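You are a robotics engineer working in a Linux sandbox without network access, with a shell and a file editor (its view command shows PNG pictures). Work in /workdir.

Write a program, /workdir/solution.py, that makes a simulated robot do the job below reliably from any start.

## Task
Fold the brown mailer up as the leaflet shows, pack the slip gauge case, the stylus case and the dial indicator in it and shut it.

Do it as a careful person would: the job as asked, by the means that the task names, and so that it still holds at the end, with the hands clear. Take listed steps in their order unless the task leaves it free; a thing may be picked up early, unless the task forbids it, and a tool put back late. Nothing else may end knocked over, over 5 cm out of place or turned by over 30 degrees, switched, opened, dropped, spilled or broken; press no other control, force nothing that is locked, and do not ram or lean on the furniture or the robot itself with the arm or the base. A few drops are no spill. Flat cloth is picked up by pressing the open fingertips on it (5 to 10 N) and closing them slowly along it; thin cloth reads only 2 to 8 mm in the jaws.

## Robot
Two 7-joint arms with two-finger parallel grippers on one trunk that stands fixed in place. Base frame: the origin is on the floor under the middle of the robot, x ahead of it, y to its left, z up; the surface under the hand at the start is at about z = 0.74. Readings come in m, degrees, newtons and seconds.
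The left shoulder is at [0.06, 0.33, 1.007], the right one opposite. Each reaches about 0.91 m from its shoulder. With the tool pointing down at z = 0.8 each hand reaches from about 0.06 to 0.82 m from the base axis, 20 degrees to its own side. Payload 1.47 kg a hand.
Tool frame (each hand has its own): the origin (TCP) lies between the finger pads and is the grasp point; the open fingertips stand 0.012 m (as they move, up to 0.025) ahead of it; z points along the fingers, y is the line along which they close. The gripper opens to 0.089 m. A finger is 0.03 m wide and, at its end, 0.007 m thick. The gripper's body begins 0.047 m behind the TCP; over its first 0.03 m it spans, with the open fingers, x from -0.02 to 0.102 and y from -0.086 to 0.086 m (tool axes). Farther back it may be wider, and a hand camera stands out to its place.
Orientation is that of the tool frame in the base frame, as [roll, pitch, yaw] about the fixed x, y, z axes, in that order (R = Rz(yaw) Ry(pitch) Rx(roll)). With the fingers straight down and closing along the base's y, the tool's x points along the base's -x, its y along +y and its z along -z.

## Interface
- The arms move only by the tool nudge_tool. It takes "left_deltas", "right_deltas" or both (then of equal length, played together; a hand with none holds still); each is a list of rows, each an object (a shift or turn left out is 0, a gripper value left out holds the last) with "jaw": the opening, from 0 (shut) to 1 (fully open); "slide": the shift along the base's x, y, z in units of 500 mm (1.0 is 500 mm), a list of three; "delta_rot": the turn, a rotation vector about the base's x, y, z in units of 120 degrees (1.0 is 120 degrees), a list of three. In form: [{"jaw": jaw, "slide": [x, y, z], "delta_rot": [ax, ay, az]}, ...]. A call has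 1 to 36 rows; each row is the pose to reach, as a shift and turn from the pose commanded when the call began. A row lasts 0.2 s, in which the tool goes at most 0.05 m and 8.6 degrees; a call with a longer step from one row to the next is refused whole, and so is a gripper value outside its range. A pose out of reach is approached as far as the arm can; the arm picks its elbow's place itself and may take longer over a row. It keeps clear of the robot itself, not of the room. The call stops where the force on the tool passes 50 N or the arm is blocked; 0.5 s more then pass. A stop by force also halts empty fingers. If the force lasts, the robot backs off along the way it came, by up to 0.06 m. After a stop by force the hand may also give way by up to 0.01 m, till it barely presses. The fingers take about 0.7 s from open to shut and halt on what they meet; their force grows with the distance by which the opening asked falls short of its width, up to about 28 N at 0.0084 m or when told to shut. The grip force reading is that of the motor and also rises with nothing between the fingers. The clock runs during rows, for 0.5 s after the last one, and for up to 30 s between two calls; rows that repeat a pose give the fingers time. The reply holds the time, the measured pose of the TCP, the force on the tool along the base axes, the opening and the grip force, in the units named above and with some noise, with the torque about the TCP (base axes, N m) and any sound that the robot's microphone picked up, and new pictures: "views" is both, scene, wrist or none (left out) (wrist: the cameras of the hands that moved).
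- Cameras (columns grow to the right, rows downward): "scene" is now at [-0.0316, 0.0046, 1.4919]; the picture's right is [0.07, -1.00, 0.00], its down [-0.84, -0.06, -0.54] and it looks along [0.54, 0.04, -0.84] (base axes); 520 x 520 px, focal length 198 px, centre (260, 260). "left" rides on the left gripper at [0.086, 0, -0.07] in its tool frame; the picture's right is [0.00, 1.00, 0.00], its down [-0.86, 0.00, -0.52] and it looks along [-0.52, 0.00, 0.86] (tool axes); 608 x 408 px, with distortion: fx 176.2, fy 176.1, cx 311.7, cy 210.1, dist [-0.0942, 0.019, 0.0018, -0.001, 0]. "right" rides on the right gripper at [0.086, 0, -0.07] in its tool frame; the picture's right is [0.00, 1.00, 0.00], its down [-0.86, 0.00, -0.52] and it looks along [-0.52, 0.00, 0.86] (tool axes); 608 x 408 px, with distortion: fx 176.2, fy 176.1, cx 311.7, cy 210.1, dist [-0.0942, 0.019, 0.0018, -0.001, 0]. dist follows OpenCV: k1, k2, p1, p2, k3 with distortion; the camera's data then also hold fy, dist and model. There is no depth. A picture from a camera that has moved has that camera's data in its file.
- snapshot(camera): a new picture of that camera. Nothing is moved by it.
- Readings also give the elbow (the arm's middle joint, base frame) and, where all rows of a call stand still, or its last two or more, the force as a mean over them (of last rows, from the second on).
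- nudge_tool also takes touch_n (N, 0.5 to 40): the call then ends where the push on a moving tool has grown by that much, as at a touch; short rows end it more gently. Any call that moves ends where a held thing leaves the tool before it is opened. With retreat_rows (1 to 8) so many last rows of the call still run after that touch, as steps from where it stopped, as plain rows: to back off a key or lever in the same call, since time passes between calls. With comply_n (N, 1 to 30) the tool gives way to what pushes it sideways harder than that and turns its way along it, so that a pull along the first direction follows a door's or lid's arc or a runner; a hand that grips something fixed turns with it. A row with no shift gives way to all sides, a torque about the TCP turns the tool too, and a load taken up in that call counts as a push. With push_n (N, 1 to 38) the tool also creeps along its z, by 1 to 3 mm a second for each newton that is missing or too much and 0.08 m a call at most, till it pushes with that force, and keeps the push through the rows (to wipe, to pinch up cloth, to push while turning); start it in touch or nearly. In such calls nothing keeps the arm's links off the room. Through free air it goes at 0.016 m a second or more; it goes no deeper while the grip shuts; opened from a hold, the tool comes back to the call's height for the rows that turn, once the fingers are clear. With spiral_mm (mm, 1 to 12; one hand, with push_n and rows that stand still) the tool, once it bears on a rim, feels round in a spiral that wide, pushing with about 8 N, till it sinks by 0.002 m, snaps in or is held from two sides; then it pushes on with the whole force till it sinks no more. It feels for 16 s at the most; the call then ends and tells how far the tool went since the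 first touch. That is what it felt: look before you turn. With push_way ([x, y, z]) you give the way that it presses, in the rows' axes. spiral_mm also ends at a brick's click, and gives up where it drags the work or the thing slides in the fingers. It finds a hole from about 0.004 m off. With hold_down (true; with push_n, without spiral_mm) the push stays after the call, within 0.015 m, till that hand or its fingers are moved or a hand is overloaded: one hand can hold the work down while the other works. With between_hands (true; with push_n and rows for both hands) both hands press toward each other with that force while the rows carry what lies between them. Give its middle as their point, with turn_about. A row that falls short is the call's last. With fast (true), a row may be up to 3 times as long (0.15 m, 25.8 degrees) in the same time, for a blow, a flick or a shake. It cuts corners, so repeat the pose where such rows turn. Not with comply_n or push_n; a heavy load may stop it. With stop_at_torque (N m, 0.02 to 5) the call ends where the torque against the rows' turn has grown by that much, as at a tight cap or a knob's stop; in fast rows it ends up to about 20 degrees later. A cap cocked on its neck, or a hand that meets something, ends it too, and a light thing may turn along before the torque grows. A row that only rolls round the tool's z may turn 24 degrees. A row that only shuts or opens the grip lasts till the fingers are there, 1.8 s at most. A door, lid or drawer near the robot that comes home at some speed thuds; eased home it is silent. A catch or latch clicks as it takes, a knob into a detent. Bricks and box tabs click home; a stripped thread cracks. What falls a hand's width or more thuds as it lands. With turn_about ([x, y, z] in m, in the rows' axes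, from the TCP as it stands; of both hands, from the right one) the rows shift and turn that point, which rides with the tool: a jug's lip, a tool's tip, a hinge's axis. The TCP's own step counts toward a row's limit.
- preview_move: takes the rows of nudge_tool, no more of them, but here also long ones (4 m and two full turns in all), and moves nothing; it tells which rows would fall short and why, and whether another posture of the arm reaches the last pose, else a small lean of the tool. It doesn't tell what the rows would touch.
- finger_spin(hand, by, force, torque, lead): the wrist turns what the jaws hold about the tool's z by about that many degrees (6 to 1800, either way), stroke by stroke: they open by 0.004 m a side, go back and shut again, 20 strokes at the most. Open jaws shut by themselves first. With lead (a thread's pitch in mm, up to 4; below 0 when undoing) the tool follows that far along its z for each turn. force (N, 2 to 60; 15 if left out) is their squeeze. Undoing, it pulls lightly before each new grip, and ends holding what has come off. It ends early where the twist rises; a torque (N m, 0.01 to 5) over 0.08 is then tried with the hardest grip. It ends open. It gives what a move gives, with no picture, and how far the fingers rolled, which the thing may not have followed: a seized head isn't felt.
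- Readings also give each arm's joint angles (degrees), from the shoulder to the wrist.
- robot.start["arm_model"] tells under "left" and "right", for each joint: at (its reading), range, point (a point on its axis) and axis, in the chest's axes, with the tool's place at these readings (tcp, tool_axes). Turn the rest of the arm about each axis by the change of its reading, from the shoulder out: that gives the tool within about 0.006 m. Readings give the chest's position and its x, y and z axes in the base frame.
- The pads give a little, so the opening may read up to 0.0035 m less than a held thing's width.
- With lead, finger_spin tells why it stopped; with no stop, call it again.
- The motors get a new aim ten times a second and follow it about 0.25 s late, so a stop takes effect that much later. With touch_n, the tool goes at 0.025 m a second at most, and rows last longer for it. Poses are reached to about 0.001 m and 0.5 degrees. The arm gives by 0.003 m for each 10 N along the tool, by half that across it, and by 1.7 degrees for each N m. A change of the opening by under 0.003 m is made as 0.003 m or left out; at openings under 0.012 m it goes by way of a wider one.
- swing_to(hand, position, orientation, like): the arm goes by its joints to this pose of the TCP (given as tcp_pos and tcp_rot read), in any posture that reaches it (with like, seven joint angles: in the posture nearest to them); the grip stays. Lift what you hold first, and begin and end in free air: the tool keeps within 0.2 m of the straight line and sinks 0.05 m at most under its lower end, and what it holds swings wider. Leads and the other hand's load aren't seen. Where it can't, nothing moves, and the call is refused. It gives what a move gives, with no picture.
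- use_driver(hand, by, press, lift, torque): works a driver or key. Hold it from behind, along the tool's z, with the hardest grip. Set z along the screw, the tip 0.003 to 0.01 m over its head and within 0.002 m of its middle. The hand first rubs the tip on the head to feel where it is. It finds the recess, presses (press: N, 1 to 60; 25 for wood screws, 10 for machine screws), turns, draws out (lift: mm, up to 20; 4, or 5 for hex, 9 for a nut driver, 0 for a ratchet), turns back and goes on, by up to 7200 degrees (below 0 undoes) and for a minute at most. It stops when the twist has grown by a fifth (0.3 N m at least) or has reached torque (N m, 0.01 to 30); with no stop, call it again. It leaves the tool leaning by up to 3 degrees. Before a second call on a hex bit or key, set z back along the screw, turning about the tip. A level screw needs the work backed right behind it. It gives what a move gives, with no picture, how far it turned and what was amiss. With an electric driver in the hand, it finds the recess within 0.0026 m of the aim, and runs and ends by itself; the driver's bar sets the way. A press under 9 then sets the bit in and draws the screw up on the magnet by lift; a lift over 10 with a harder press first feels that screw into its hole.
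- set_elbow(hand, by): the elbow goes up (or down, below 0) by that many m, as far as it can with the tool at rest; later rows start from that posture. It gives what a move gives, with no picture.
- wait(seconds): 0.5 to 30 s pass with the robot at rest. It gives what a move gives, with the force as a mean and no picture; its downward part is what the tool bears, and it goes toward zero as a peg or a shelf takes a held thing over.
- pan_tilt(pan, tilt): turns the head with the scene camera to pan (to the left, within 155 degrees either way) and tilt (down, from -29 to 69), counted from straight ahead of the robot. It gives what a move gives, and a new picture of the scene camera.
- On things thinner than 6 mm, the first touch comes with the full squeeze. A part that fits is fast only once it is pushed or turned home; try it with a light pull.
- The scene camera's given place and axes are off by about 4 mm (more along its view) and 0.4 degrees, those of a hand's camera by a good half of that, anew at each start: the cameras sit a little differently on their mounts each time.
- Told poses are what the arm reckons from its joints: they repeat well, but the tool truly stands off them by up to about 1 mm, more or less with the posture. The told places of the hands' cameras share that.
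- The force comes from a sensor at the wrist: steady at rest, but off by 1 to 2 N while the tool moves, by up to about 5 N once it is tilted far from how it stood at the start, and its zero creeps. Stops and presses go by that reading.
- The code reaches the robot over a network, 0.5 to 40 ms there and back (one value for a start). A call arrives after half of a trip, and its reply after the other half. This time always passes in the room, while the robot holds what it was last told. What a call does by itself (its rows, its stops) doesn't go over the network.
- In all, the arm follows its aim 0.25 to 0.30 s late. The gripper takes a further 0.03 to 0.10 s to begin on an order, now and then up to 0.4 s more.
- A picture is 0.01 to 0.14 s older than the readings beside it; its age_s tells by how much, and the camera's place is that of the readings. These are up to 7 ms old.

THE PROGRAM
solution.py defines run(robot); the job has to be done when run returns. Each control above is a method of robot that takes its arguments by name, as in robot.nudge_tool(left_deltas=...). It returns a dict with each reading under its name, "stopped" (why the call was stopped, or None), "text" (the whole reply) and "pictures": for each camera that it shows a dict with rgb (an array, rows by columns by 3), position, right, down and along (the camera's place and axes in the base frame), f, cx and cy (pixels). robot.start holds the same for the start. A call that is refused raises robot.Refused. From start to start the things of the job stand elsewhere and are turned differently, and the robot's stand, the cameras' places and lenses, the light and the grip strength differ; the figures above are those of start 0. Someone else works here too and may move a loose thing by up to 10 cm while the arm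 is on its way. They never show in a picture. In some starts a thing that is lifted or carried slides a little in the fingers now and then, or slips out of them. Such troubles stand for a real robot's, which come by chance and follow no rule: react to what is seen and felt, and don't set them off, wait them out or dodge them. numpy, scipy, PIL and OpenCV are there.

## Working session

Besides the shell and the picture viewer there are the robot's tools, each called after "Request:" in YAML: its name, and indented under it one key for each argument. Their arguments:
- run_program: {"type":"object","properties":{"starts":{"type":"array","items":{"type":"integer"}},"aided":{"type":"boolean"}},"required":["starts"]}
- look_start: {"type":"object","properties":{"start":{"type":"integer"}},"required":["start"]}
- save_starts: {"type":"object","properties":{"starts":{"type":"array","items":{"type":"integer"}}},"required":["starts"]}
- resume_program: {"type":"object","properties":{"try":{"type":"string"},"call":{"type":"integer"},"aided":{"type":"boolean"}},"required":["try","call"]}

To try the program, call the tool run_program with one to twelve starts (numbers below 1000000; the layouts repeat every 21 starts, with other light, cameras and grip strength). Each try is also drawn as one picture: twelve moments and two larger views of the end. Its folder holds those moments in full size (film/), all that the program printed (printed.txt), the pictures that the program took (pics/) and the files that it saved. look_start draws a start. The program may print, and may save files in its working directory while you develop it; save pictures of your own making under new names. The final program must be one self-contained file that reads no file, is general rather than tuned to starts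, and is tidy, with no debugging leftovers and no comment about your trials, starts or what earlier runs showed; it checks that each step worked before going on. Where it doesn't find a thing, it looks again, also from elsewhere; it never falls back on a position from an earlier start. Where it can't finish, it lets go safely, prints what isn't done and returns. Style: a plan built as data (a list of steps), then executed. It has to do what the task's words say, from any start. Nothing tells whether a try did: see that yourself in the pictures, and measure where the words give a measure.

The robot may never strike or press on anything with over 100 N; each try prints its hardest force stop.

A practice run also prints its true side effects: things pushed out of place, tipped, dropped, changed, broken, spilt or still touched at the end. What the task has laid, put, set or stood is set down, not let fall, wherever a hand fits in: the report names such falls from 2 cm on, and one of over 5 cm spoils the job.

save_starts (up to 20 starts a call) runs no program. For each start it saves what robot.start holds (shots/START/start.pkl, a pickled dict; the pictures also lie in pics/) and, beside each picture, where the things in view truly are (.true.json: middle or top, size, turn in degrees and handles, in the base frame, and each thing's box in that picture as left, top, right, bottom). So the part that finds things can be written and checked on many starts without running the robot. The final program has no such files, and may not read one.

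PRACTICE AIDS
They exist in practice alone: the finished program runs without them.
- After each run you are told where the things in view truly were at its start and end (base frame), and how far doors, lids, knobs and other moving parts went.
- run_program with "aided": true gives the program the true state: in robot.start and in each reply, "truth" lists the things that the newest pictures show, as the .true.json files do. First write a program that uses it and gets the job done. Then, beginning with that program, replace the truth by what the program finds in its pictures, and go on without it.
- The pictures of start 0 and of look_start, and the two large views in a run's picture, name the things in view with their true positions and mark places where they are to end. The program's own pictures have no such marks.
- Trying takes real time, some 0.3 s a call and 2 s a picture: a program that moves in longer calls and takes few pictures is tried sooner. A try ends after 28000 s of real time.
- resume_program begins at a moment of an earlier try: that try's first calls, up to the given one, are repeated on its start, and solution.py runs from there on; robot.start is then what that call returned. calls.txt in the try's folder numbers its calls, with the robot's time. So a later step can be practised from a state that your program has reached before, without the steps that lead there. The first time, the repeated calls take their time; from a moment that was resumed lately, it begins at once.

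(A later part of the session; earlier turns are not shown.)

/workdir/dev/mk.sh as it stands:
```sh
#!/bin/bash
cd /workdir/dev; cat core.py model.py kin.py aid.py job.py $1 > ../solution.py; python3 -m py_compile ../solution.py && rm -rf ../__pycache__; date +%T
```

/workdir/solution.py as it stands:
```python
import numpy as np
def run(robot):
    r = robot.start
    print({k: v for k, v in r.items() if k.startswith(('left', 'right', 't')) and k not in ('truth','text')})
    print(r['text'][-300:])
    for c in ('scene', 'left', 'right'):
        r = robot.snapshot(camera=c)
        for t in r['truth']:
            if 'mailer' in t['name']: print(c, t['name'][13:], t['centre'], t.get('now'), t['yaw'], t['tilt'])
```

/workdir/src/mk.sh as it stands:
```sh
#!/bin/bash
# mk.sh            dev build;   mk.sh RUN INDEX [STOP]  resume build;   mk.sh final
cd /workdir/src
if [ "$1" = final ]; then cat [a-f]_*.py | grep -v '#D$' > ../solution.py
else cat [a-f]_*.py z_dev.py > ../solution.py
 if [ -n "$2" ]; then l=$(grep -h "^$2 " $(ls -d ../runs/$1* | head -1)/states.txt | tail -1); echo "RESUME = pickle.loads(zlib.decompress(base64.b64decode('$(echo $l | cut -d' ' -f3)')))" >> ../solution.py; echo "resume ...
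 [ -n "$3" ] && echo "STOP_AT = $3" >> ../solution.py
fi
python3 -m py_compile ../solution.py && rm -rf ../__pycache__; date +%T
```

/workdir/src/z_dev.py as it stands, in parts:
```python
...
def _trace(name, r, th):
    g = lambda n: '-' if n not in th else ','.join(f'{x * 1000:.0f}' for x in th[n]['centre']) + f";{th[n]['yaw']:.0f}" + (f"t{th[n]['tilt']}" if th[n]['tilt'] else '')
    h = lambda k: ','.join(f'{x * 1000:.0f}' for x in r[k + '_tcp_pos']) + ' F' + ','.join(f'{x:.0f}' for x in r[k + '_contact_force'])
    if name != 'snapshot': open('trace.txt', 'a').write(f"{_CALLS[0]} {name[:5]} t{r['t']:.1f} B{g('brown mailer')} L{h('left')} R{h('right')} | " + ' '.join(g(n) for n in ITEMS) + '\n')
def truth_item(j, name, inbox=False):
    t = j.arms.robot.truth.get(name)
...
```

```bash
cd /workdir && sed -i "s/t\['centre'\], t.get('now'), t\['yaw'\], t\['tilt'\]/t.get('centre'), t.get('now'), t.get('yaw'), t.get('tilt')/" solution.py && for d in runs/058_* runs/057_*; do echo $d; awk '/^== 8 /,/^== 10 /' $d/log.txt | grep -E '^(deep|closed|pressed)' | cut -c1-190; done | head -120
```

```text
runs/058_start110
deep t335 L(-94,2,12)F(-1,0,0)w3q[5,20,24,132,-54,20,-104] R(84,-24,13)F(1,-1,4)w46q[-28,47,67,119,-59,62,-108] B(1,0,1;0) lbe=90 lfe=90 riw=54 row=90 rwt=99 
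closed t339 L(-94,2,12)F(-2,-0,0)w3 R(96,-24,11)F(1,-0,-0)w9 B(1,-1,2;0) rbe=90 rfe=90 riw=102 row=90 rwt=78 
pressed t344 L(-93,2,12)F(-0,-0,0)w3 R(93,-19,67)F(5,-6,24)w0 B(2,-1,1;0) lbe=90 lfe=90 rbe=90 rfe=90 heard: click, click
runs/058_start117
deep t357 L(-94,1,13)F(-0,0,0)w3q[5,20,24,133,-53,20,-106] R(83,-25,12)F(2,-1,3)w46q[-28,47,67,118,-58,62,-108] B(2,0,1;0) lbe=90 lfe=90 riw=55 row=90 rwt=98 
closed t362 L(-93,1,13)F(-0,0,1)w3 R(95,-25,11)F(0,-0,2)w9 B(2,-1,1;0) lbe=90 lfe=90 rbe=90 rfe=90 riw=110 row=90 rwt=71 
pressed t367 L(-93,1,13)F(-0,1,0)w3 R(94,-20,67)F(6,-7,24)w0 B(2,0,1;0) lbe=90 lfe=90 heard: click, click
runs/058_start118
deep t320 L(-94,-0,11)F(-0,-1,-0)w3q[6,23,31,130,-57,26,-95] R(83,-24,12)F(-0,1,2)w45q[-42,48,75,128,-64,63,-107] B(0,-2,1;0) lbe=90 lfe=90 riw=54 row=90 rwt=99 
closed t324 L(-94,-0,11)F(-0,-0,-0)w3 R(96,-24,11)F(-0,0,3)w9 B(1,-2,2;0) lbe=90 lfe=90 rbe=90 rfe=90 riw=103 row=90 rwt=77 
pressed t329 L(-94,-0,11)F(-1,-0,0)w3 R(93,-19,68)F(4,-4,22)w0 B(1,-2,1;0) lbe=90 lfe=90 rbe=90 rfe=90 heard: click, click
runs/058_start119
deep t357 L(-96,1,12)F(-0,-0,0)w3q[12,19,16,133,-49,18,-108] R(83,-25,12)F(1,1,3)w45q[-27,47,67,118,-58,62,-108] B(0,-2,1;0) lbe=90 lfe=90 riw=55 row=89 rwt=98 
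closed t361 L(-96,1,12)F(-0,-0,1)w3 R(95,-25,10)F(0,-0,3)w9 B(0,-2,1;0) lbe=90 lfe=90 rbe=90 rfe=90 riw=106 row=90 rwt=74 
pressed t366 L(-96,1,12)F(-0,1,0)w3 R(93,-19,67)F(6,-6,24)w0 B(-1,-1,1;0) lbe=90 lfe=90 rbe=90 rfe=90 heard: click, click
runs/058_start120
deep t359 L(-95,-0,11)F(1,-1,1)w3q[4,20,26,133,-56,20,-100] R(84,-25,11)F(-1,0,1)w45q[-31,46,69,122,-59,62,-107] B(1,-1,1;0) lbe=90 lfe=90 riw=54 row=90 rwt=98 
closed t363 L(-95,-0,11)F(0,-0,0)w3 R(95,-25,10)F(-0,0,0)w9 B(1,-2,2;0) lbe=90 lfe=90 rbe=90 rfe=90 riw=106 row=90 rwt=75 
pressed t368 L(-95,0,11)F(-0,1,0)w3 R(93,-20,67)F(5,-6,24)w0 B(0,-1,1;0) lbe=90 lfe=90 heard: click, click
runs/058_start121
deep t317 L(-93,1,11)F(-0,0,1)w3q[2,21,26,132,-55,21,-103] R(84,-25,12)F(1,0,4)w46q[-28,47,67,118,-58,63,-108] B(2,-1,1;0) lbe=90 lfe=90 riw=53 row=90 rwt=99 
closed t321 L(-93,1,11)F(-2,1,1)w3 R(96,-25,11)F(1,0,3)w9 B(1,-1,1;0) lbe=90 lfe=90 rbe=90 rfe=90 riw=110 row=90 rwt=70 
pressed t326 L(-93,1,11)F(-0,1,0)w3 R(93,-20,67)F(4,-6,24)w0 B(2,0,1;0) lbe=90 lfe=90 rbe=90 rfe=90 heard: click, click
runs/058_start122
deep t331 L(-95,2,13)F(0,0,2)w3q[1,21,28,132,-56,21,-103] R(83,-25,12)F(1,-0,3)w45q[-28,47,67,119,-58,62,-108] B(0,1,1;0) lbe=90 lfe=90 rbe=90 rfe=90 riw=56 row=89 rwt=98 
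closed t336 L(-95,2,13)F(1,0,2)w3 R(95,-25,11)F(1,-0,4)w9 B(0,1,1;0) lbe=90 lfe=90 rbe=90 rfe=90 riw=108 row=90 rwt=72 
pressed t341 L(-95,2,13)F(1,2,-0)w3 R(94,-20,67)F(6,-7,24)w0 B(0,1,1;0) lbe=90 lfe=90 riw=88 heard: click, click
runs/058_start123
deep t387 L(-95,1,10)F(1,0,-0)w3q[7,20,21,133,-52,19,-105] R(84,-26,12)F(-0,-0,3)w45q[-28,47,67,119,-59,62,-108] B(0,1,1;0) fw=91 lbe=90 lfe=90 riw=55 row=90 rwt=98 
closed t392 L(-95,1,10)F(2,0,0)w3 R(96,-26,11)F(-2,0,3)w9 B(1,0,1;0) fw=91 lbe=89 lfe=89 rbe=90 rfe=90 riw=108 row=90 rwt=72 
pressed t397 L(-95,1,11)F(0,1,1)w3 R(94,-20,67)F(6,-5,25)w0 B(0,1,1;0) lbe=90 lfe=90 heard: click, click
runs/058_start124
deep t322 L(-94,2,13)F(-1,0,0)w3q[5,20,24,132,-53,20,-104] R(83,-25,12)F(1,0,2)w45q[-28,47,67,119,-58,62,-108] B(1,0,2;0) lbe=90 lfe=90 riw=52 row=90 rwt=99 
closed t326 L(-94,2,13)F(-2,0,0)w3 R(96,-25,10)F(2,-1,3)w9 B(0,0,2;0) rbe=90 rfe=90 riw=110 row=90 rwt=70 
pressed t332 L(-93,2,13)F(-1,1,0)w3 R(93,-19,67)F(4,-6,23)w0 B(1,0,1;0) lbe=90 lfe=90 heard: click, click
runs/058_start131
deep t318 L(-95,1,12)F(1,0,-0)w3q[4,20,24,133,-54,20,-104] R(85,-25,13)F(0,-0,4)w45q[-28,47,67,119,-58,62,-108] B(0,-1,2;0) lbe=90 lfe=90 riw=54 row=90 rwt=98 
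closed t322 L(-95,1,12)F(1,0,-0)w3 R(96,-24,12)F(-1,-0,4)w9 B(1,-1,1;0) lbe=90 lfe=90 rbe=90 rfe=90 riw=109 row=90 rwt=71 
pressed t327 L(-96,1,12)F(-0,1,-0)w3 R(94,-19,67)F(4,-6,24)w0 B(0,-1,1;0) lbe=90 lfe=90 riw=88 heard: click, click
runs/058_start139
deep t355 L(-95,-0,11)F(1,-0,1)w3q[10,23,27,129,-55,25,-96] R(83,-25,11)F(0,0,1)w45q[-44,49,76,130,-64,63,-108] B(0,-1,2;0) fw=91 lbe=90 lfe=90 riw=54 row=89 rwt=98 
closed t359 L(-95,0,11)F(0,-0,1)w3 R(95,-25,10)F(0,0,0)w9 B(0,-2,2;0) fw=91 lbe=90 lfe=90 rbe=90 rfe=90 riw=109 row=90 rwt=71 
pressed t364 L(-95,0,11)F(0,1,1)w3 R(94,-19,68)F(6,-7,23)w0 B(0,-1,1;0) lbe=90 lfe=90 rfe=90 heard: click, click
runs/058_start140
deep t316 L(-94,1,12)F(-0,-1,2)w3q[5,20,24,133,-53,20,-105] R(83,-24,13)F(0,-0,2)w45q[-28,47,67,119,-58,62,-108] B(1,-1,1;0) lbe=90 lfe=90 riw=53 row=90 rwt=98 
closed t321 L(-94,1,12)F(-0,-0,1)w3 R(96,-25,10)F(1,-0,0)w9 B(1,-1,2;0) lbe=90 lfe=90 rbe=90 rfe=90 riw=110 row=90 rwt=70 
pressed t326 L(-94,1,12)F(-0,1,0)w3 R(93,-20,67)F(6,-7,24)w0 B(1,-1,1;0) lbe=90 lfe=90 heard: click, click
runs/057_start105
deep t336 L(-94,-0,12)F(1,1,0)w3q[4,20,25,133,-54,20,-104] R(84,-24,13)F(-1,-0,2)w45q[-28,47,67,118,-58,62,-108] B(0,-1,1;0) lbe=90 lfe=90 riw=54 row=90 rwt=98 
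closed t341 L(-95,-0,12)F(1,1,0)w3 R(96,-24,11)F(-2,-0,3)w10 B(1,-1,1;0) lbe=90 lfe=90 rbe=90 rfe=90 riw=109 row=90 rwt=71 
pressed t346 L(-95,-0,13)F(-0,1,-0)w3 R(93,-19,67)F(6,-6,24)w0 B(0,-1,1;0) lbe=90 lfe=90 heard: click, click
runs/057_start106
deep t335 L(-95,0,12)F(-1,-2,2)w3q[4,20,25,133,-55,20,-103] R(83,-24,12)F(0,-0,3)w46q[-28,47,67,118,-58,62,-108] B(1,-1,1;0) lbe=90 lfe=90 riw=53 row=90 rwt=99 
closed t339 L(-95,0,12)F(-1,-0,0)w3 R(95,-24,11)F(0,-0,3)w9 B(1,-1,2;0) lbe=90 lfe=90 rbe=90 rfe=90 riw=109 row=90 rwt=71 
pressed t344 L(-95,0,12)F(-0,1,0)w3 R(93,-19,67)F(5,-5,24)w0 B(1,-1,1;0) lbe=90 lfe=90 heard: click, click
runs/057_start107
deep t335 L(-95,-2,13)F(0,-0,0)w3q[6,20,23,133,-53,20,-104] R(83,-24,12)F(-1,0,2)w45q[-28,47,67,118,-58,62,-108] B(0,1,2;0) lbe=90 lfe=90 rbe=90 rfe=90 riw=56 row=89 rwt=98 
closed t340 L(-94,-2,13)F(1,0,0)w3 R(95,-25,10)F(-1,-0,0)w9 B(2,0,2;0) lbe=89 lfe=89 rbe=90 rfe=90 riw=102 row=90 rwt=78 
pressed t345 L(-94,-2,13)F(-0,1,0)w3 R(93,-19,66)F(4,-7,24)w0 B(1,0,1;0) lbe=90 lfe=90 riw=88 heard: click, click
runs/057_start108
deep t338 L(-93,3,12)F(1,0,-0)w3q[3,19,26,135,-56,20,-101] R(84,-24,12)F(0,-0,2)w45q[-30,46,69,122,-59,62,-106] B(2,0,2;0) lbe=90 lfe=90 rfe=90 riw=55 row=89 rwt=98 
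closed t342 L(-93,3,12)F(0,0,-0)w3 R(96,-25,10)F(0,1,1)w9 B(2,0,2;0) lbe=90 lfe=90 rbe=90 rfe=90 riw=104 row=90 rwt=76 
pressed t347 L(-94,3,12)F(-1,1,-0)w3 R(94,-19,68)F(4,-6,23)w0 B(1,0,1;0) lbe=90 lfe=90 heard: click, click
runs/057_start109
deep t393 L(-93,1,10)F(0,-0,1)w3q[5,20,23,133,-54,19,-104] R(83,-24,12)F(1,-0,4)w46q[-27,47,67,118,-58,63,-108] B(1,-2,1;0) fw=91 lbe=90 lfe=90 riw=53 row=90 rwt=99 
closed t397 L(-94,1,11)F(-0,0,1)w3 R(95,-24,10)F(1,0,4)w9 B(0,-2,2;0) lbe=90 lfe=90 rbe=90 rfe=90 riw=102 row=90 rwt=78 
pressed t402 L(-94,1,11)F(-0,1,1)w3 R(93,-19,67)F(4,-6,24)w0 B(0,-2,1;0) lbe=90 lfe=90 rbe=90 rfe=90 heard: click, click
runs/057_start110
runs/057_start111
deep t334 L(-95,1,11)F(1,1,0)w3q[4,20,24,133,-54,20,-104] R(83,-25,12)F(-0,-2,3)w46q[-28,47,67,119,-59,62,-108] B(0,0,2;0) lbe=90 lfe=90 rbe=90 rfe=90 riw=55 row=89 rwt=98 
closed t338 L(-95,0,11)F(2,0,0)w3 R(96,-25,11)F(-1,-1,3)w10 B(1,0,1;0) lbe=89 lfe=89 rbe=90 rfe=90 riw=108 row=90 rwt=72 
pressed t343 L(-95,0,11)F(1,2,-0)w3 R(93,-19,67)F(5,-7,24)w0 B(0,0,1;0) lbe=90 lfe=90 rbe=90 rfe=90 heard: click, click
runs/057_start112
deep t327 L(-94,-0,12)F(0,0,0)w3q[10,19,18,133,-51,18,-106] R(84,-25,12)F(1,-1,4)w46q[-28,46,67,119,-58,62,-108] B(1,-1,1;0) lbe=90 lfe=90 riw=55 row=89 rwt=98 
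closed t331 L(-95,-0,12)F(0,0,0)w3 R(96,-25,10)F(-0,0,3)w9 B(0,-1,1;0) lbe=90 lfe=90 rbe=90 rfe=90 riw=109 row=90 rwt=71 
pressed t336 L(-95,-1,12)F(0,0,0)w3 R(93,-20,67)F(5,-4,23)w0 B(0,-1,1;0) lbe=90 lfe=90 heard: click, click
runs/057_start113
deep t335 L(-95,-0,12)F(1,-1,0)w3q[4,20,24,133,-54,20,-104] R(83,-24,13)F(1,-1,4)w45q[-28,46,67,119,-58,62,-108] B(0,-2,1;0) lbe=90 lfe=90 riw=52 row=90 rwt=99 
closed t340 L(-95,-0,12)F(-0,-1,1)w3 R(96,-25,11)F(-0,-0,3)w9 B(0,-2,1;0) lbe=90 lfe=90 rbe=90 rfe=90 riw=102 row=90 rwt=78 
pressed t345 L(-95,-0,12)F(0,-0,-0)w3 R(94,-20,67)F(6,-7,24)w0 B(0,-1,1;0) lbe=90 lfe=90 heard: click, click
runs/057_start114
deep t317 L(-95,1,13)F(1,-0,-0)w3q[6,20,22,133,-52,20,-105] R(83,-25,12)F(0,-1,3)w45q[-28,47,67,119,-58,62,-108] B(0,-1,1;0) lbe=90 lfe=90 riw=54 row=90 rwt=99 
closed t321 L(-95,1,13)F(0,-0,-0)w3 R(95,-25,11)F(1,-1,4)w9 B(0,-1,1;0) lbe=90 lfe=90 rbe=90 rfe=90 riw=106 row=90 rwt=74 
pressed t326 L(-95,1,13)F(0,1,-0)w3 R(93,-19,67)F(6,-6,24)w0 B(0,-1,1;0) lbe=90 lfe=90 heard: click, click
runs/057_start115
deep t365 L(-94,-1,12)F(0,0,-1)w3q[24,18,5,134,-40,15,-113] R(84,-25,13)F(0,-0,3)w46q[-28,47,67,119,-58,62,-108] B(1,-1,1;0) lbe=90 lfe=90 riw=55 row=89 rwt=98 
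closed t370 L(-94,-0,12)F(1,1,-0)w3 R(96,-24,11)F(0,-0,3)w9 B(1,-1,1;0) lbe=90 lfe=90 rbe=90 rfe=90 riw=104 row=90 rwt=76 
pressed t374 L(-94,-1,12)F(-0,1,-0)w3 R(92,-19,67)F(6,-7,24)w0 B(0,-1,1;0) lbe=90 lfe=90 heard: click, click
runs/057_start116
deep t334 L(-95,-2,12)F(-0,1,-0)w3q[9,22,24,129,-52,23,-102] R(83,-24,12)F(0,-0,3)w45q[-35,48,70,122,-61,63,-109] B(0,-1,1;0) lbe=90 lfe=90 riw=54 row=90 rwt=98 
closed t338 L(-95,-2,12)F(0,0,-0)w3 R(96,-25,11)F(-0,-0,3)w10 B(0,-1,1;0) lbe=90 lfe=90 rbe=90 rfe=90 riw=109 row=90 rwt=71 
pressed t343 L(-95,-2,12)F(-1,1,-0)w3 R(93,-19,67)F(5,-7,24)w0 B(-1,-1,1;1) lbe=90 lfe=90 heard: click, click
```

Request:
resume_program:
  try: "059_start209"
  call: 223
  aided: true

```text
start 209: the program ran to its end; ended at 387 s after 3 calls; force stops 0; side effects: gauge mailer left front ear is still touched; gauge mailer left back ear is still touched; gauge mailer right side is still touched; gauge mailer right inner is still touched; picture: runs/061_start209/film.png
truly, at the start (base frame, m): brown mailer middle [0.605, -0.089, 0.741], turned 54.0 degrees; slip gauge case middle [0.407, -0.362, 0.749], turned -168.0 degrees; brown mailer inside top [0.602, -0.087, 0.743], turned 54.0 degrees; stylus case middle [0.589, -0.384, 0.748], turned 68.0 degrees; dial indicator middle [0.439, 0.321, 0.748], turned -124.0 degrees; brown mailer right lid wing middle [0.52, 0.111, 0.741], turned to 0.0 degrees (shut 90.0, open 0.0); brown mailer lid middle [0.454, 0.021, 0.741], turned to -0.0 degrees (shut 90.0, open 0.0); brown mailer right back ear middle [0.602, 0.065, 0.741], turned to 0.0 degrees (shut 90.0, open 0.0); brown mailer tuck flap middle [0.383, 0.074, 0.741], turned to -0.0 degrees (shut 90.0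, open 0.0); brown mailer back wall middle [0.529, -0.033, 0.741], turned to -0.0 degrees (shut 90.0, open 0.0); brown mailer left inner wall middle [0.485, -0.252, 0.741], turned to 0.0 degrees (shut 90.0, open 0.0); brown mailer right outer wall middle [0.682, 0.017, 0.741], turned to 0.0 degrees (shut 90.0, open 0.0); brown mailer left lid wing middle [0.388, -0.068, 0.741], turned to 0.0 degrees (shut 90.0, open 0.0); brown mailer left wall top middle [0.506, -0.224, 0.741], turned to 0.0 degrees (shut 90.0, open 0.0); brown mailer right wall top middle [0.703, 0.046, 0.741], turned to 0.0 degrees (shut 90.0, open 0.0); brown mailer left outer wall middle [0.527, -0.195, 0.741], turned to 0.0 degrees (shut 90.0, open 0.0)
truly, at the end (base frame, m): brown mailer middle [0.493, -0.011, 0.744], turned -90.0 degrees; slip gauge case middle [0.426, -0.482, 0.749], turned -64.0 degrees; brown mailer inside top [0.497, -0.011, 0.746], turned -90.0 degrees; stylus case middle [0.575, -0.481, 0.748], turned 125.0 degrees; dial indicator middle [0.463, 0.46, 0.748], turned 143.0 degrees; brown mailer right front ear middle [0.459, -0.105, 0.777], turned to 89.9 degrees (shut 90.0, open 0.0); brown mailer right outer wall middle [0.493, -0.108, 0.778], turned to 90.4 degrees (shut 90.0, open 0.0); brown mailer right inner wall middle [0.493, -0.102, 0.782], turned to 121.3 degrees (shut 90.0, open 0.0); brown mailer left front ear middle [0.458, 0.085, 0.774], turned to 89.8 degrees (shut 90.0, open 0.0); brown mailer right wall top middle [0.493, -0.104, 0.813], turned to 58.2 degrees (shut 90.0, open 0.0); brown mailer left back ear middle [0.532, 0.085, 0.778], turned to 89.9 degrees (shut 90.0, open 0.0); brown mailer left outer wall middle [0.493, 0.12, 0.742], turned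 to 0.8 degrees (shut 90.0, open 0.0); brown mailer right back ear middle [0.532, -0.105, 0.781], turned to 90.0 degrees (shut 90.0, open 0.0); brown mailer left wall top middle [0.493, 0.156, 0.742], turned to -0.3 degrees (shut 90.0, open 0.0); brown mailer front wall middle [0.431, -0.01, 0.776], turned to 89.2 degrees (shut 90.0, open 0.0); brown mailer left inner wall middle [0.493, 0.191, 0.742], turned to 0.5 degrees (shut 90.0, open 0.0)
truly, parts that move: brown mailer right lid wing turns from 90 (shut) to 0 (open) degrees: 0 at the start, -5.2 to 13.4 on the way, -1.3 at the end; brown mailer lid turns from 90 (shut) to 0 (open) degrees: -0 at the start, -3.1 to 7.3 on the way, 2.6 at the end; brown mailer right back ear turns from 90 (shut) to 0 (open) degrees: 0 at the start, -6.1 to 172 on the way, 90 at the end; brown mailer tuck flap turns from 90 (shut) to 0 (open) degrees: -0 at the start, -0 to -0 on the way, 0 at the end; brown mailer back wall turns from 90 (shut) to 0 (open) degrees: -0 at the start, -0 to 89.7 on the way, 81.8 at the end; brown mailer left inner wall turns from 90 (shut) to 0 (open) degrees: 0 at the start, 0 to 2.9 on the way, 0.5 at the end; brown mailer right outer wall turns from 90 (shut) to 0 (open) degrees: 0 at the start, -0.4 to 90.4 on the way, 90.4 at the end; brown mailer left lid wing turns from 90 (shut) to 0 (open) degrees: 0 at the start, -5.4 to 1.1 on the way, -1.3 at the end
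t joints allow a turn about the tool's z of": [320.0, -70.0]}
ht_joint angles: [-37.4, 48.2, 70.0, 124.1, -59.8, 54.7, -111.0]
right_elbow: [0.2728, -0.4311, 1.1889]
right joints allow a turn about the tool's z of: [320.0, -70.0]
chest position: [-0.0001, -0.0, 1.0071]
chest axes: [[1.0, 0.0, 0.0], [0.0, 1.0, 0.0], [0.0, 0.0, 1.0]]
head pan, tilt: [-3.2, 44.3]
scene  [0.493, -0.011, 0.744] None -90.0 1
scene inside None None -90.0 None
scene right front ear [0.459, -0.105, 0.777] 89.9 None None
scene right outer wall [0.493, -0.108, 0.778] 90.4 None None
scene right inner wall [0.493, -0.102, 0.782] 121.4 None None
scene left front ear [0.458, 0.085, 0.774] 89.8 None None
scene right wall top [0.493, -0.104, 0.813] 58.1 None None
scene left back ear [0.532, 0.085, 0.777] 89.9 None None
scene left outer wall [0.493, 0.12, 0.742] 0.8 None None
scene right back ear [0.532, -0.105, 0.781] 90.0 None None
scene left wall top [0.493, 0.156, 0.742] -0.3 None None
scene front wall [0.431, -0.01, 0.776] 89.2 None None
scene left inner wall [0.493, 0.191, 0.742] 0.5 None None
left  [0.493, -0.011, 0.744] None -90.0 1
left inside None None -90.0 None
left right outer wall [0.493, -0.108, 0.778] 90.4 None None
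left right inner wall [0.493, -0.102, 0.782] 121.3 None None
left left front ear [0.458, 0.085, 0.774] 89.8 None None
left right wall top [0.493, -0.104, 0.813] 58.2 None None
left left back ear [0.532, 0.085, 0.777] 89.9 None None
left left outer wall [0.493, 0.12, 0.742] 0.8 None None
left right back ear [0.532, -0.105, 0.781] 90.0 None None
left left wall top [0.493, 0.156, 0.742] -0.3 None None
left front wall [0.431, -0.01, 0.776] 89.2 None None
left left inner wall [0.493, 0.191, 0.742] 0.5 None None
left back wall [0.559, -0.01, 0.777] 81.8 None None
right  [0.493, -0.011, 0.744] None -90.0 1
right inside None None -90.0 None
right right front ear [0.459, -0.105, 0.777] 89.9 None None
right right outer wall [0.493, -0.108, 0.778] 90.4 None None
right right inner wall [0.493, -0.102, 0.782] 121.3 None None
right left front ear [0.458, 0.085, 0.774] 89.8 None None
right right wall top [0.493, -0.104, 0.813] 58.2 None None
right left back ear [0.532, 0.085, 0.778] 89.9 None None
right left outer wall [0.493, 0.12, 0.742] 0.8 None None
right right back ear [0.532, -0.105, 0.781] 90.0 None None
right left wall top [0.493, 0.156, 0.742] -0.3 None None
right front wall [0.431, -0.01, 0.776] 89.2 None None
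right left inner wall [0.493, 0.191, 0.742] 0.5 None None
```

```bash
cd /workdir/src && python3 - <<'E'
s=open('z_dev.py').read()
s=s.replace("""+ ' '.join(g(n) for n in ITEMS) + '\\n')""","""+ ' '.join(g(n) for n in ITEMS) + f" w{r['left_gripper_width'] * 1000:.1f},{r['right_gripper_width'] * 1000:.1f} " + ' '.join(f"{k[0]}w{_TRUTH.get('brown mailer ' + k + ' wall', {}).get('now')}" + ('' if 'brown mailer ' + k + ' wall' in th else '?') for k in ('front', 'back')) + '\\n')""")
open('z_dev.py','w').write(s)
E
grep -n "trace.txt" z_dev.py | cut -c1-420; ./mk.sh; for d in ../runs/058_*; do echo $d; awk '/^== 7 /,/^== 8 /' $d/log.txt | grep -E '(fine|astride|looked|  fit)' | cut -c1-170; done | head -70
```

```text
30:    if name != 'snapshot': open('trace.txt', 'a').write(f"{_CALLS[0]} {name[:5]} t{r['t']:.1f} B{g('brown mailer')} L{h('left')} R{h('right')} | " + ' '.join(g(n) for n in ITEMS) + f" w{r['left_gripper_width'] * 1000:.1f},{r['right_gripper_width'] * 1000:.1f} " + ' '.join(f"{k[0]}w{_TRUTH.get('brown mailer ' + k + ' wall', {}).get('now')}" + ('' if 'brown mailer ' + k + ' wall' in th else '?') for k in ('front', '
18:47:37
../runs/058_start110
  fit 6 [496.6 -11.3 -89.9  73.9] [0.3 0.5 0.1 0.4] 606 28
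looked t289 P(496.6,-11.3,-89.9) front wall~67 back wall~74 lid~3 B(0.7,-0.6,1.0;-0)  
  fit 6 [495.3  -9.6 -89.8  71.5] [0.8 0.9 0.3 0.8] 223 7
looked t296 P(495.3,-9.6,-89.8) front wall~76 back wall~71 lid~3 B(0.4,-0.3,2.0;-0) bw=73 fw=76 
astride t299 L(-94,1,30)F(-0,-0,0)w30q[3,17,26,133,-48,21,-108] R(63,-71,38)F(-1,-0,0)w3q[-8,14,48,137,-50,36,-9] B(0,-0,2;-0)  
   fine [-94.2   1.2  30. ] [-0.  -0.5  0. ] 29.5 [73.7, 72.7] [ 0.4 -0.3  2. ]
   fine [-94.9   1.4  29.5] [ 0.1 -0.5  0.2] 2.8 [73.6, 72.7] [ 0.4 -0.3  2. ]
   fine [-93.4   2.8  16.3] [-1.5 -3.3 12.3] 3.1 [86.1, 83.4] [0.4 0.7 1. ]
   fine [-93.3   2.9  14.8] [-2.  -3.4 12.4] 3.1 [87.5, 84.7] [0.4 0.7 1. ]
   fine [-93.6   3.   13.8] [-2.1 -3.3 11.9] 3.1 [88.6, 85.7] [0.4 0.7 1. ]
   fine [-93.7   2.9  12.3] [-2.2 -3.3 11.3] 3.1 [90.0, 87.0] [0.4 0.7 1. ]
   fine [-94.4   1.5  12. ] [-0.2 -0.7  0.4] 3.1 [90.1, 87.2] [ 1.4 -1.3  2. ]
  fit 6 [494.7  -8.9 -89.4  85.6] [0.4 0.7 0.2 0.5] 306 8
looked t313 P(494.7,-8.9,-89.4) front wall~88 back wall~86 lid~3 B(2.1,-0.7,2.0;-1) bw=87 fw=90 lbe=90 lfe=90 
../runs/058_start117
  fit 6 [496.4 -11.2 -90.3  74.8] [0.3 0.5 0.1 0.3] 610 25
looked t312 P(496.4,-11.2,-90.3) front wall~67 back wall~75 lid~3 B(-0.2,0.6,1.0;0)  
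  fit 6 [495.7 -10.1 -90.1  72.6] [0.7 1.  0.3 0.8] 239 0
looked t318 P(495.7,-10.1,-90.1) front wall~76 back wall~73 lid~3 B(-0.1,0.3,2.0;0)t1 bw=74 fw=75 
astride t321 L(-95,2,28)F(-0,-0,0)w30q[3,18,26,133,-48,21,-109] R(62,-71,38)F(1,0,-0)w3q[-8,15,48,136,-48,37,-10] B(1,1,2;0)  
   fine [-94.8   1.6  28.4] [-0.2 -0.   0.1] 29.5 [74.3, 73.5] [0.9 1.3 2. ]
   fine [-95.2   1.3  28.7] [-0.1 -0.1  0.3] 2.9 [74.2, 73.5] [0.9 1.3 2. ]
   fine [-93.3   3.1  16.9] [-1.2 -2.  13. ] 3.2 [85.3, 82.5] [0.9 1.3 2. ]
   fine [-93.4   3.1  16.3] [-1.4 -0.9 13.6] 3.2 [85.9, 83.1] [0.9 2.3 2. ]
   fine [-93.5   3.1  14. ] [-1.2 -0.6 12.2] 3.2 [88.1, 85.2] [0.9 2.3 2. ]
   fine [-93.4   3.3  12.8] [-1.7 -0.8 11.5] 3.2 [89.5, 86.5] [0.9 2.3 1. ]
   fine [-95.    1.1  12.8] [0.2 0.1 0.8] 3.2 [89.5, 86.6] [-0.1  0.3  2. ]
  fit 6 [496.2  -8.5 -89.8  84.9] [0.4 0.7 0.2 0.5] 329 11
looked t336 P(496.2,-8.5,-89.8) front wall~88 back wall~85 lid~3 B(1.4,-0.2,2.0;-0) bw=87 fw=90 lbe=90 lfe=90 
../runs/058_start118
  fit 6 [470.6 -61.3 -89.9  74.5] [0.4 0.5 0.2 0.5] 499 51
looked t275 P(470.6,-61.3,-89.9) front wall~67 back wall~75 lid~3 B(0.7,0.4,1.0;-0)  
  fit 6 [470.7 -60.2 -89.9  73.1] [0.7 0.9 0.3 0.8] 237 3
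looked t282 P(470.7,-60.2,-89.9) front wall~76 back wall~73 lid~3 B(1.8,-0.7,1.0;-0) bw=74 fw=75 
astride t284 L(-95,1,27)F(0,-0,-0)w30q[6,20,32,130,-52,26,-100] R(62,-72,37)F(1,-1,6)w3q[-39,8,75,147,-47,32,-14] B(1,-1,1;-0)  
   fine [-95.2   1.1  27.3] [ 0.2 -0.2 -0.3] 29.7 [75.3, 73.6] [ 0.8 -0.7  1. ]
   fine [-94.9   1.4  27.3] [-0.6 -0.4 -0.5] 3.2 [75.3, 73.6] [0.8 0.3 2. ]
   fine [-92.    2.4  17.6] [-1.2 -3.2 13.7] 3.2 [84.4, 81.7] [0.8 0.3 1. ]
   fine [-91.9   2.4  17.2] [-1.  -3.8 14.5] 3.2 [84.9, 82.1] [0.8 0.3 1. ]
   fine [-92.5   2.3  15. ] [-1.1 -3.5 13.6] 3.2 [86.9, 83.9] [0.8 0.3 1. ]
   fine [-92.3   2.5  13.6] [-1.  -1.6 12.3] 3.2 [88.5, 85.5] [0.8 0.3 1. ]
   fine [-92.6   2.7  11. ] [-1.2 -1.1 10.8] 3.2 [90.8, 87.8] [0.8 0.3 1. ]
   fine [-94.9   1.   11.4] [ 0.2 -0.3  1. ] 2.8 [90.9, 87.9] [-0.2 -1.7  2. ]
  fit 6 [471.5 -59.1 -90.2  86.4] [0.4 0.8 0.2 0.8] 273 38
looked t300 P(471.5,-59.1,-90.2) front wall~88 back wall~86 lid~3 B(0.9,-1.4,2.0;0) bw=88 fw=91 lbe=90 lfe=90 
../runs/058_start119
  fit 6 [494.5 -11.2 -90.1  74.4] [0.3 0.5 0.1 0.4] 553 31
looked t312 P(494.5,-11.2,-90.1) front wall~67 back wall~74 lid~3 B(-0.2,-0.5,1.0;0)  
  fit 6 [495.1  -8.6 -90.1  72.3] [0.7 0.9 0.3 0.8] 210 0
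looked t319 P(495.1,-8.6,-90.1) front wall~76 back wall~72 lid~3 B(1.4,-0.1,2.0;0) bw=73 fw=75 
astride t322 L(-96,2,28)F(-0,-0,0)w30q[10,17,18,134,-44,20,-112] R(62,-71,37)F(0,-0,0)w3q[-4,14,44,137,-48,36,-9] B(0,-0,2;0)  
   fine [-95.7   2.1  28.1] [-0.1 -0.3  0.4] 29.7 [73.8, 73.3] [ 0.4 -0.1  2. ]
   fine [-95.6   2.2  28.3] [ 0.  -0.2  0.5] 3.3 [73.8, 73.3] [ 0.4 -0.1  2. ]
   fine [-94.1   3.3  15.5] [-1.6 -2.4 11.4] 3.3 [85.8, 83.9] [0.4 0.9 1. ]
   fine [-93.9   3.4  13.3] [-1.9 -2.2 10.6] 3.3 [87.9, 85.9] [0.4 0.9 1. ]
   fine [-94.3   3.8  11.5] [-1.9 -1.9  9.9] 3.3 [89.7, 87.7] [0.4 0.9 1. ]
   fine [-95.4   2.2  11.6] [-0.5 -0.8  0.6] 3.3 [89.7, 87.8] [ 0.4 -0.1  2. ]
  fit 6 [495.9  -8.8 -90.   86.3] [0.4 0.7 0.2 0.6] 288 27
looked t335 P(495.9,-8.8,-90.0) front wall~88 back wall~86 lid~3 B(0.2,-0.9,2.0;0) bw=88 fw=90 lbe=90 lfe=90 
../runs/058_start120
  fit 6 [486.6 -21.3 -89.7  75.3] [0.3 0.5 0.1 0.4] 594 46
looked t311 P(486.6,-21.3,-89.7) front wall~67 back wall~75 lid~3 B(-0.3,-0.6,1.0;-0)  
  fit 6 [486.1 -19.  -89.7  73.4] [0.7 0.9 0.3 0.7] 225 23
looked t318 P(486.1,-19.0,-89.7) front wall~76 back wall~73 lid~3 B(1.0,-1.1,2.0;-0)t1 bw=74 fw=76 
astride t321 L(-94,1,27)F(0,-0,0)w30q[2,18,28,134,-51,22,-104] R(61,-71,37)F(0,-1,1)w3q[-17,15,57,138,-50,38,-10] B(-0,-0,2;-0)  
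   fine [-94.3   1.3  27. ] [ 0.2 -0.4  0.4] 29.6 [75.3, 73.7] [-0.  -0.1  2. ]
   fine [-94.6   1.4  27.1] [ 0.3 -0.1  0.3] 2.7 [75.3, 73.7] [-0.   0.9  2. ]
   fine [-93.6   2.7  15.7] [-0.8 -2.  12.5] 3.2 [85.9, 82.7] [1.  1.9 1. ]
   fine [-93.9   2.8  13.5] [-0.7 -1.4 11.1] 3.2 [88.0, 84.7] [1.  1.9 1. ]
```

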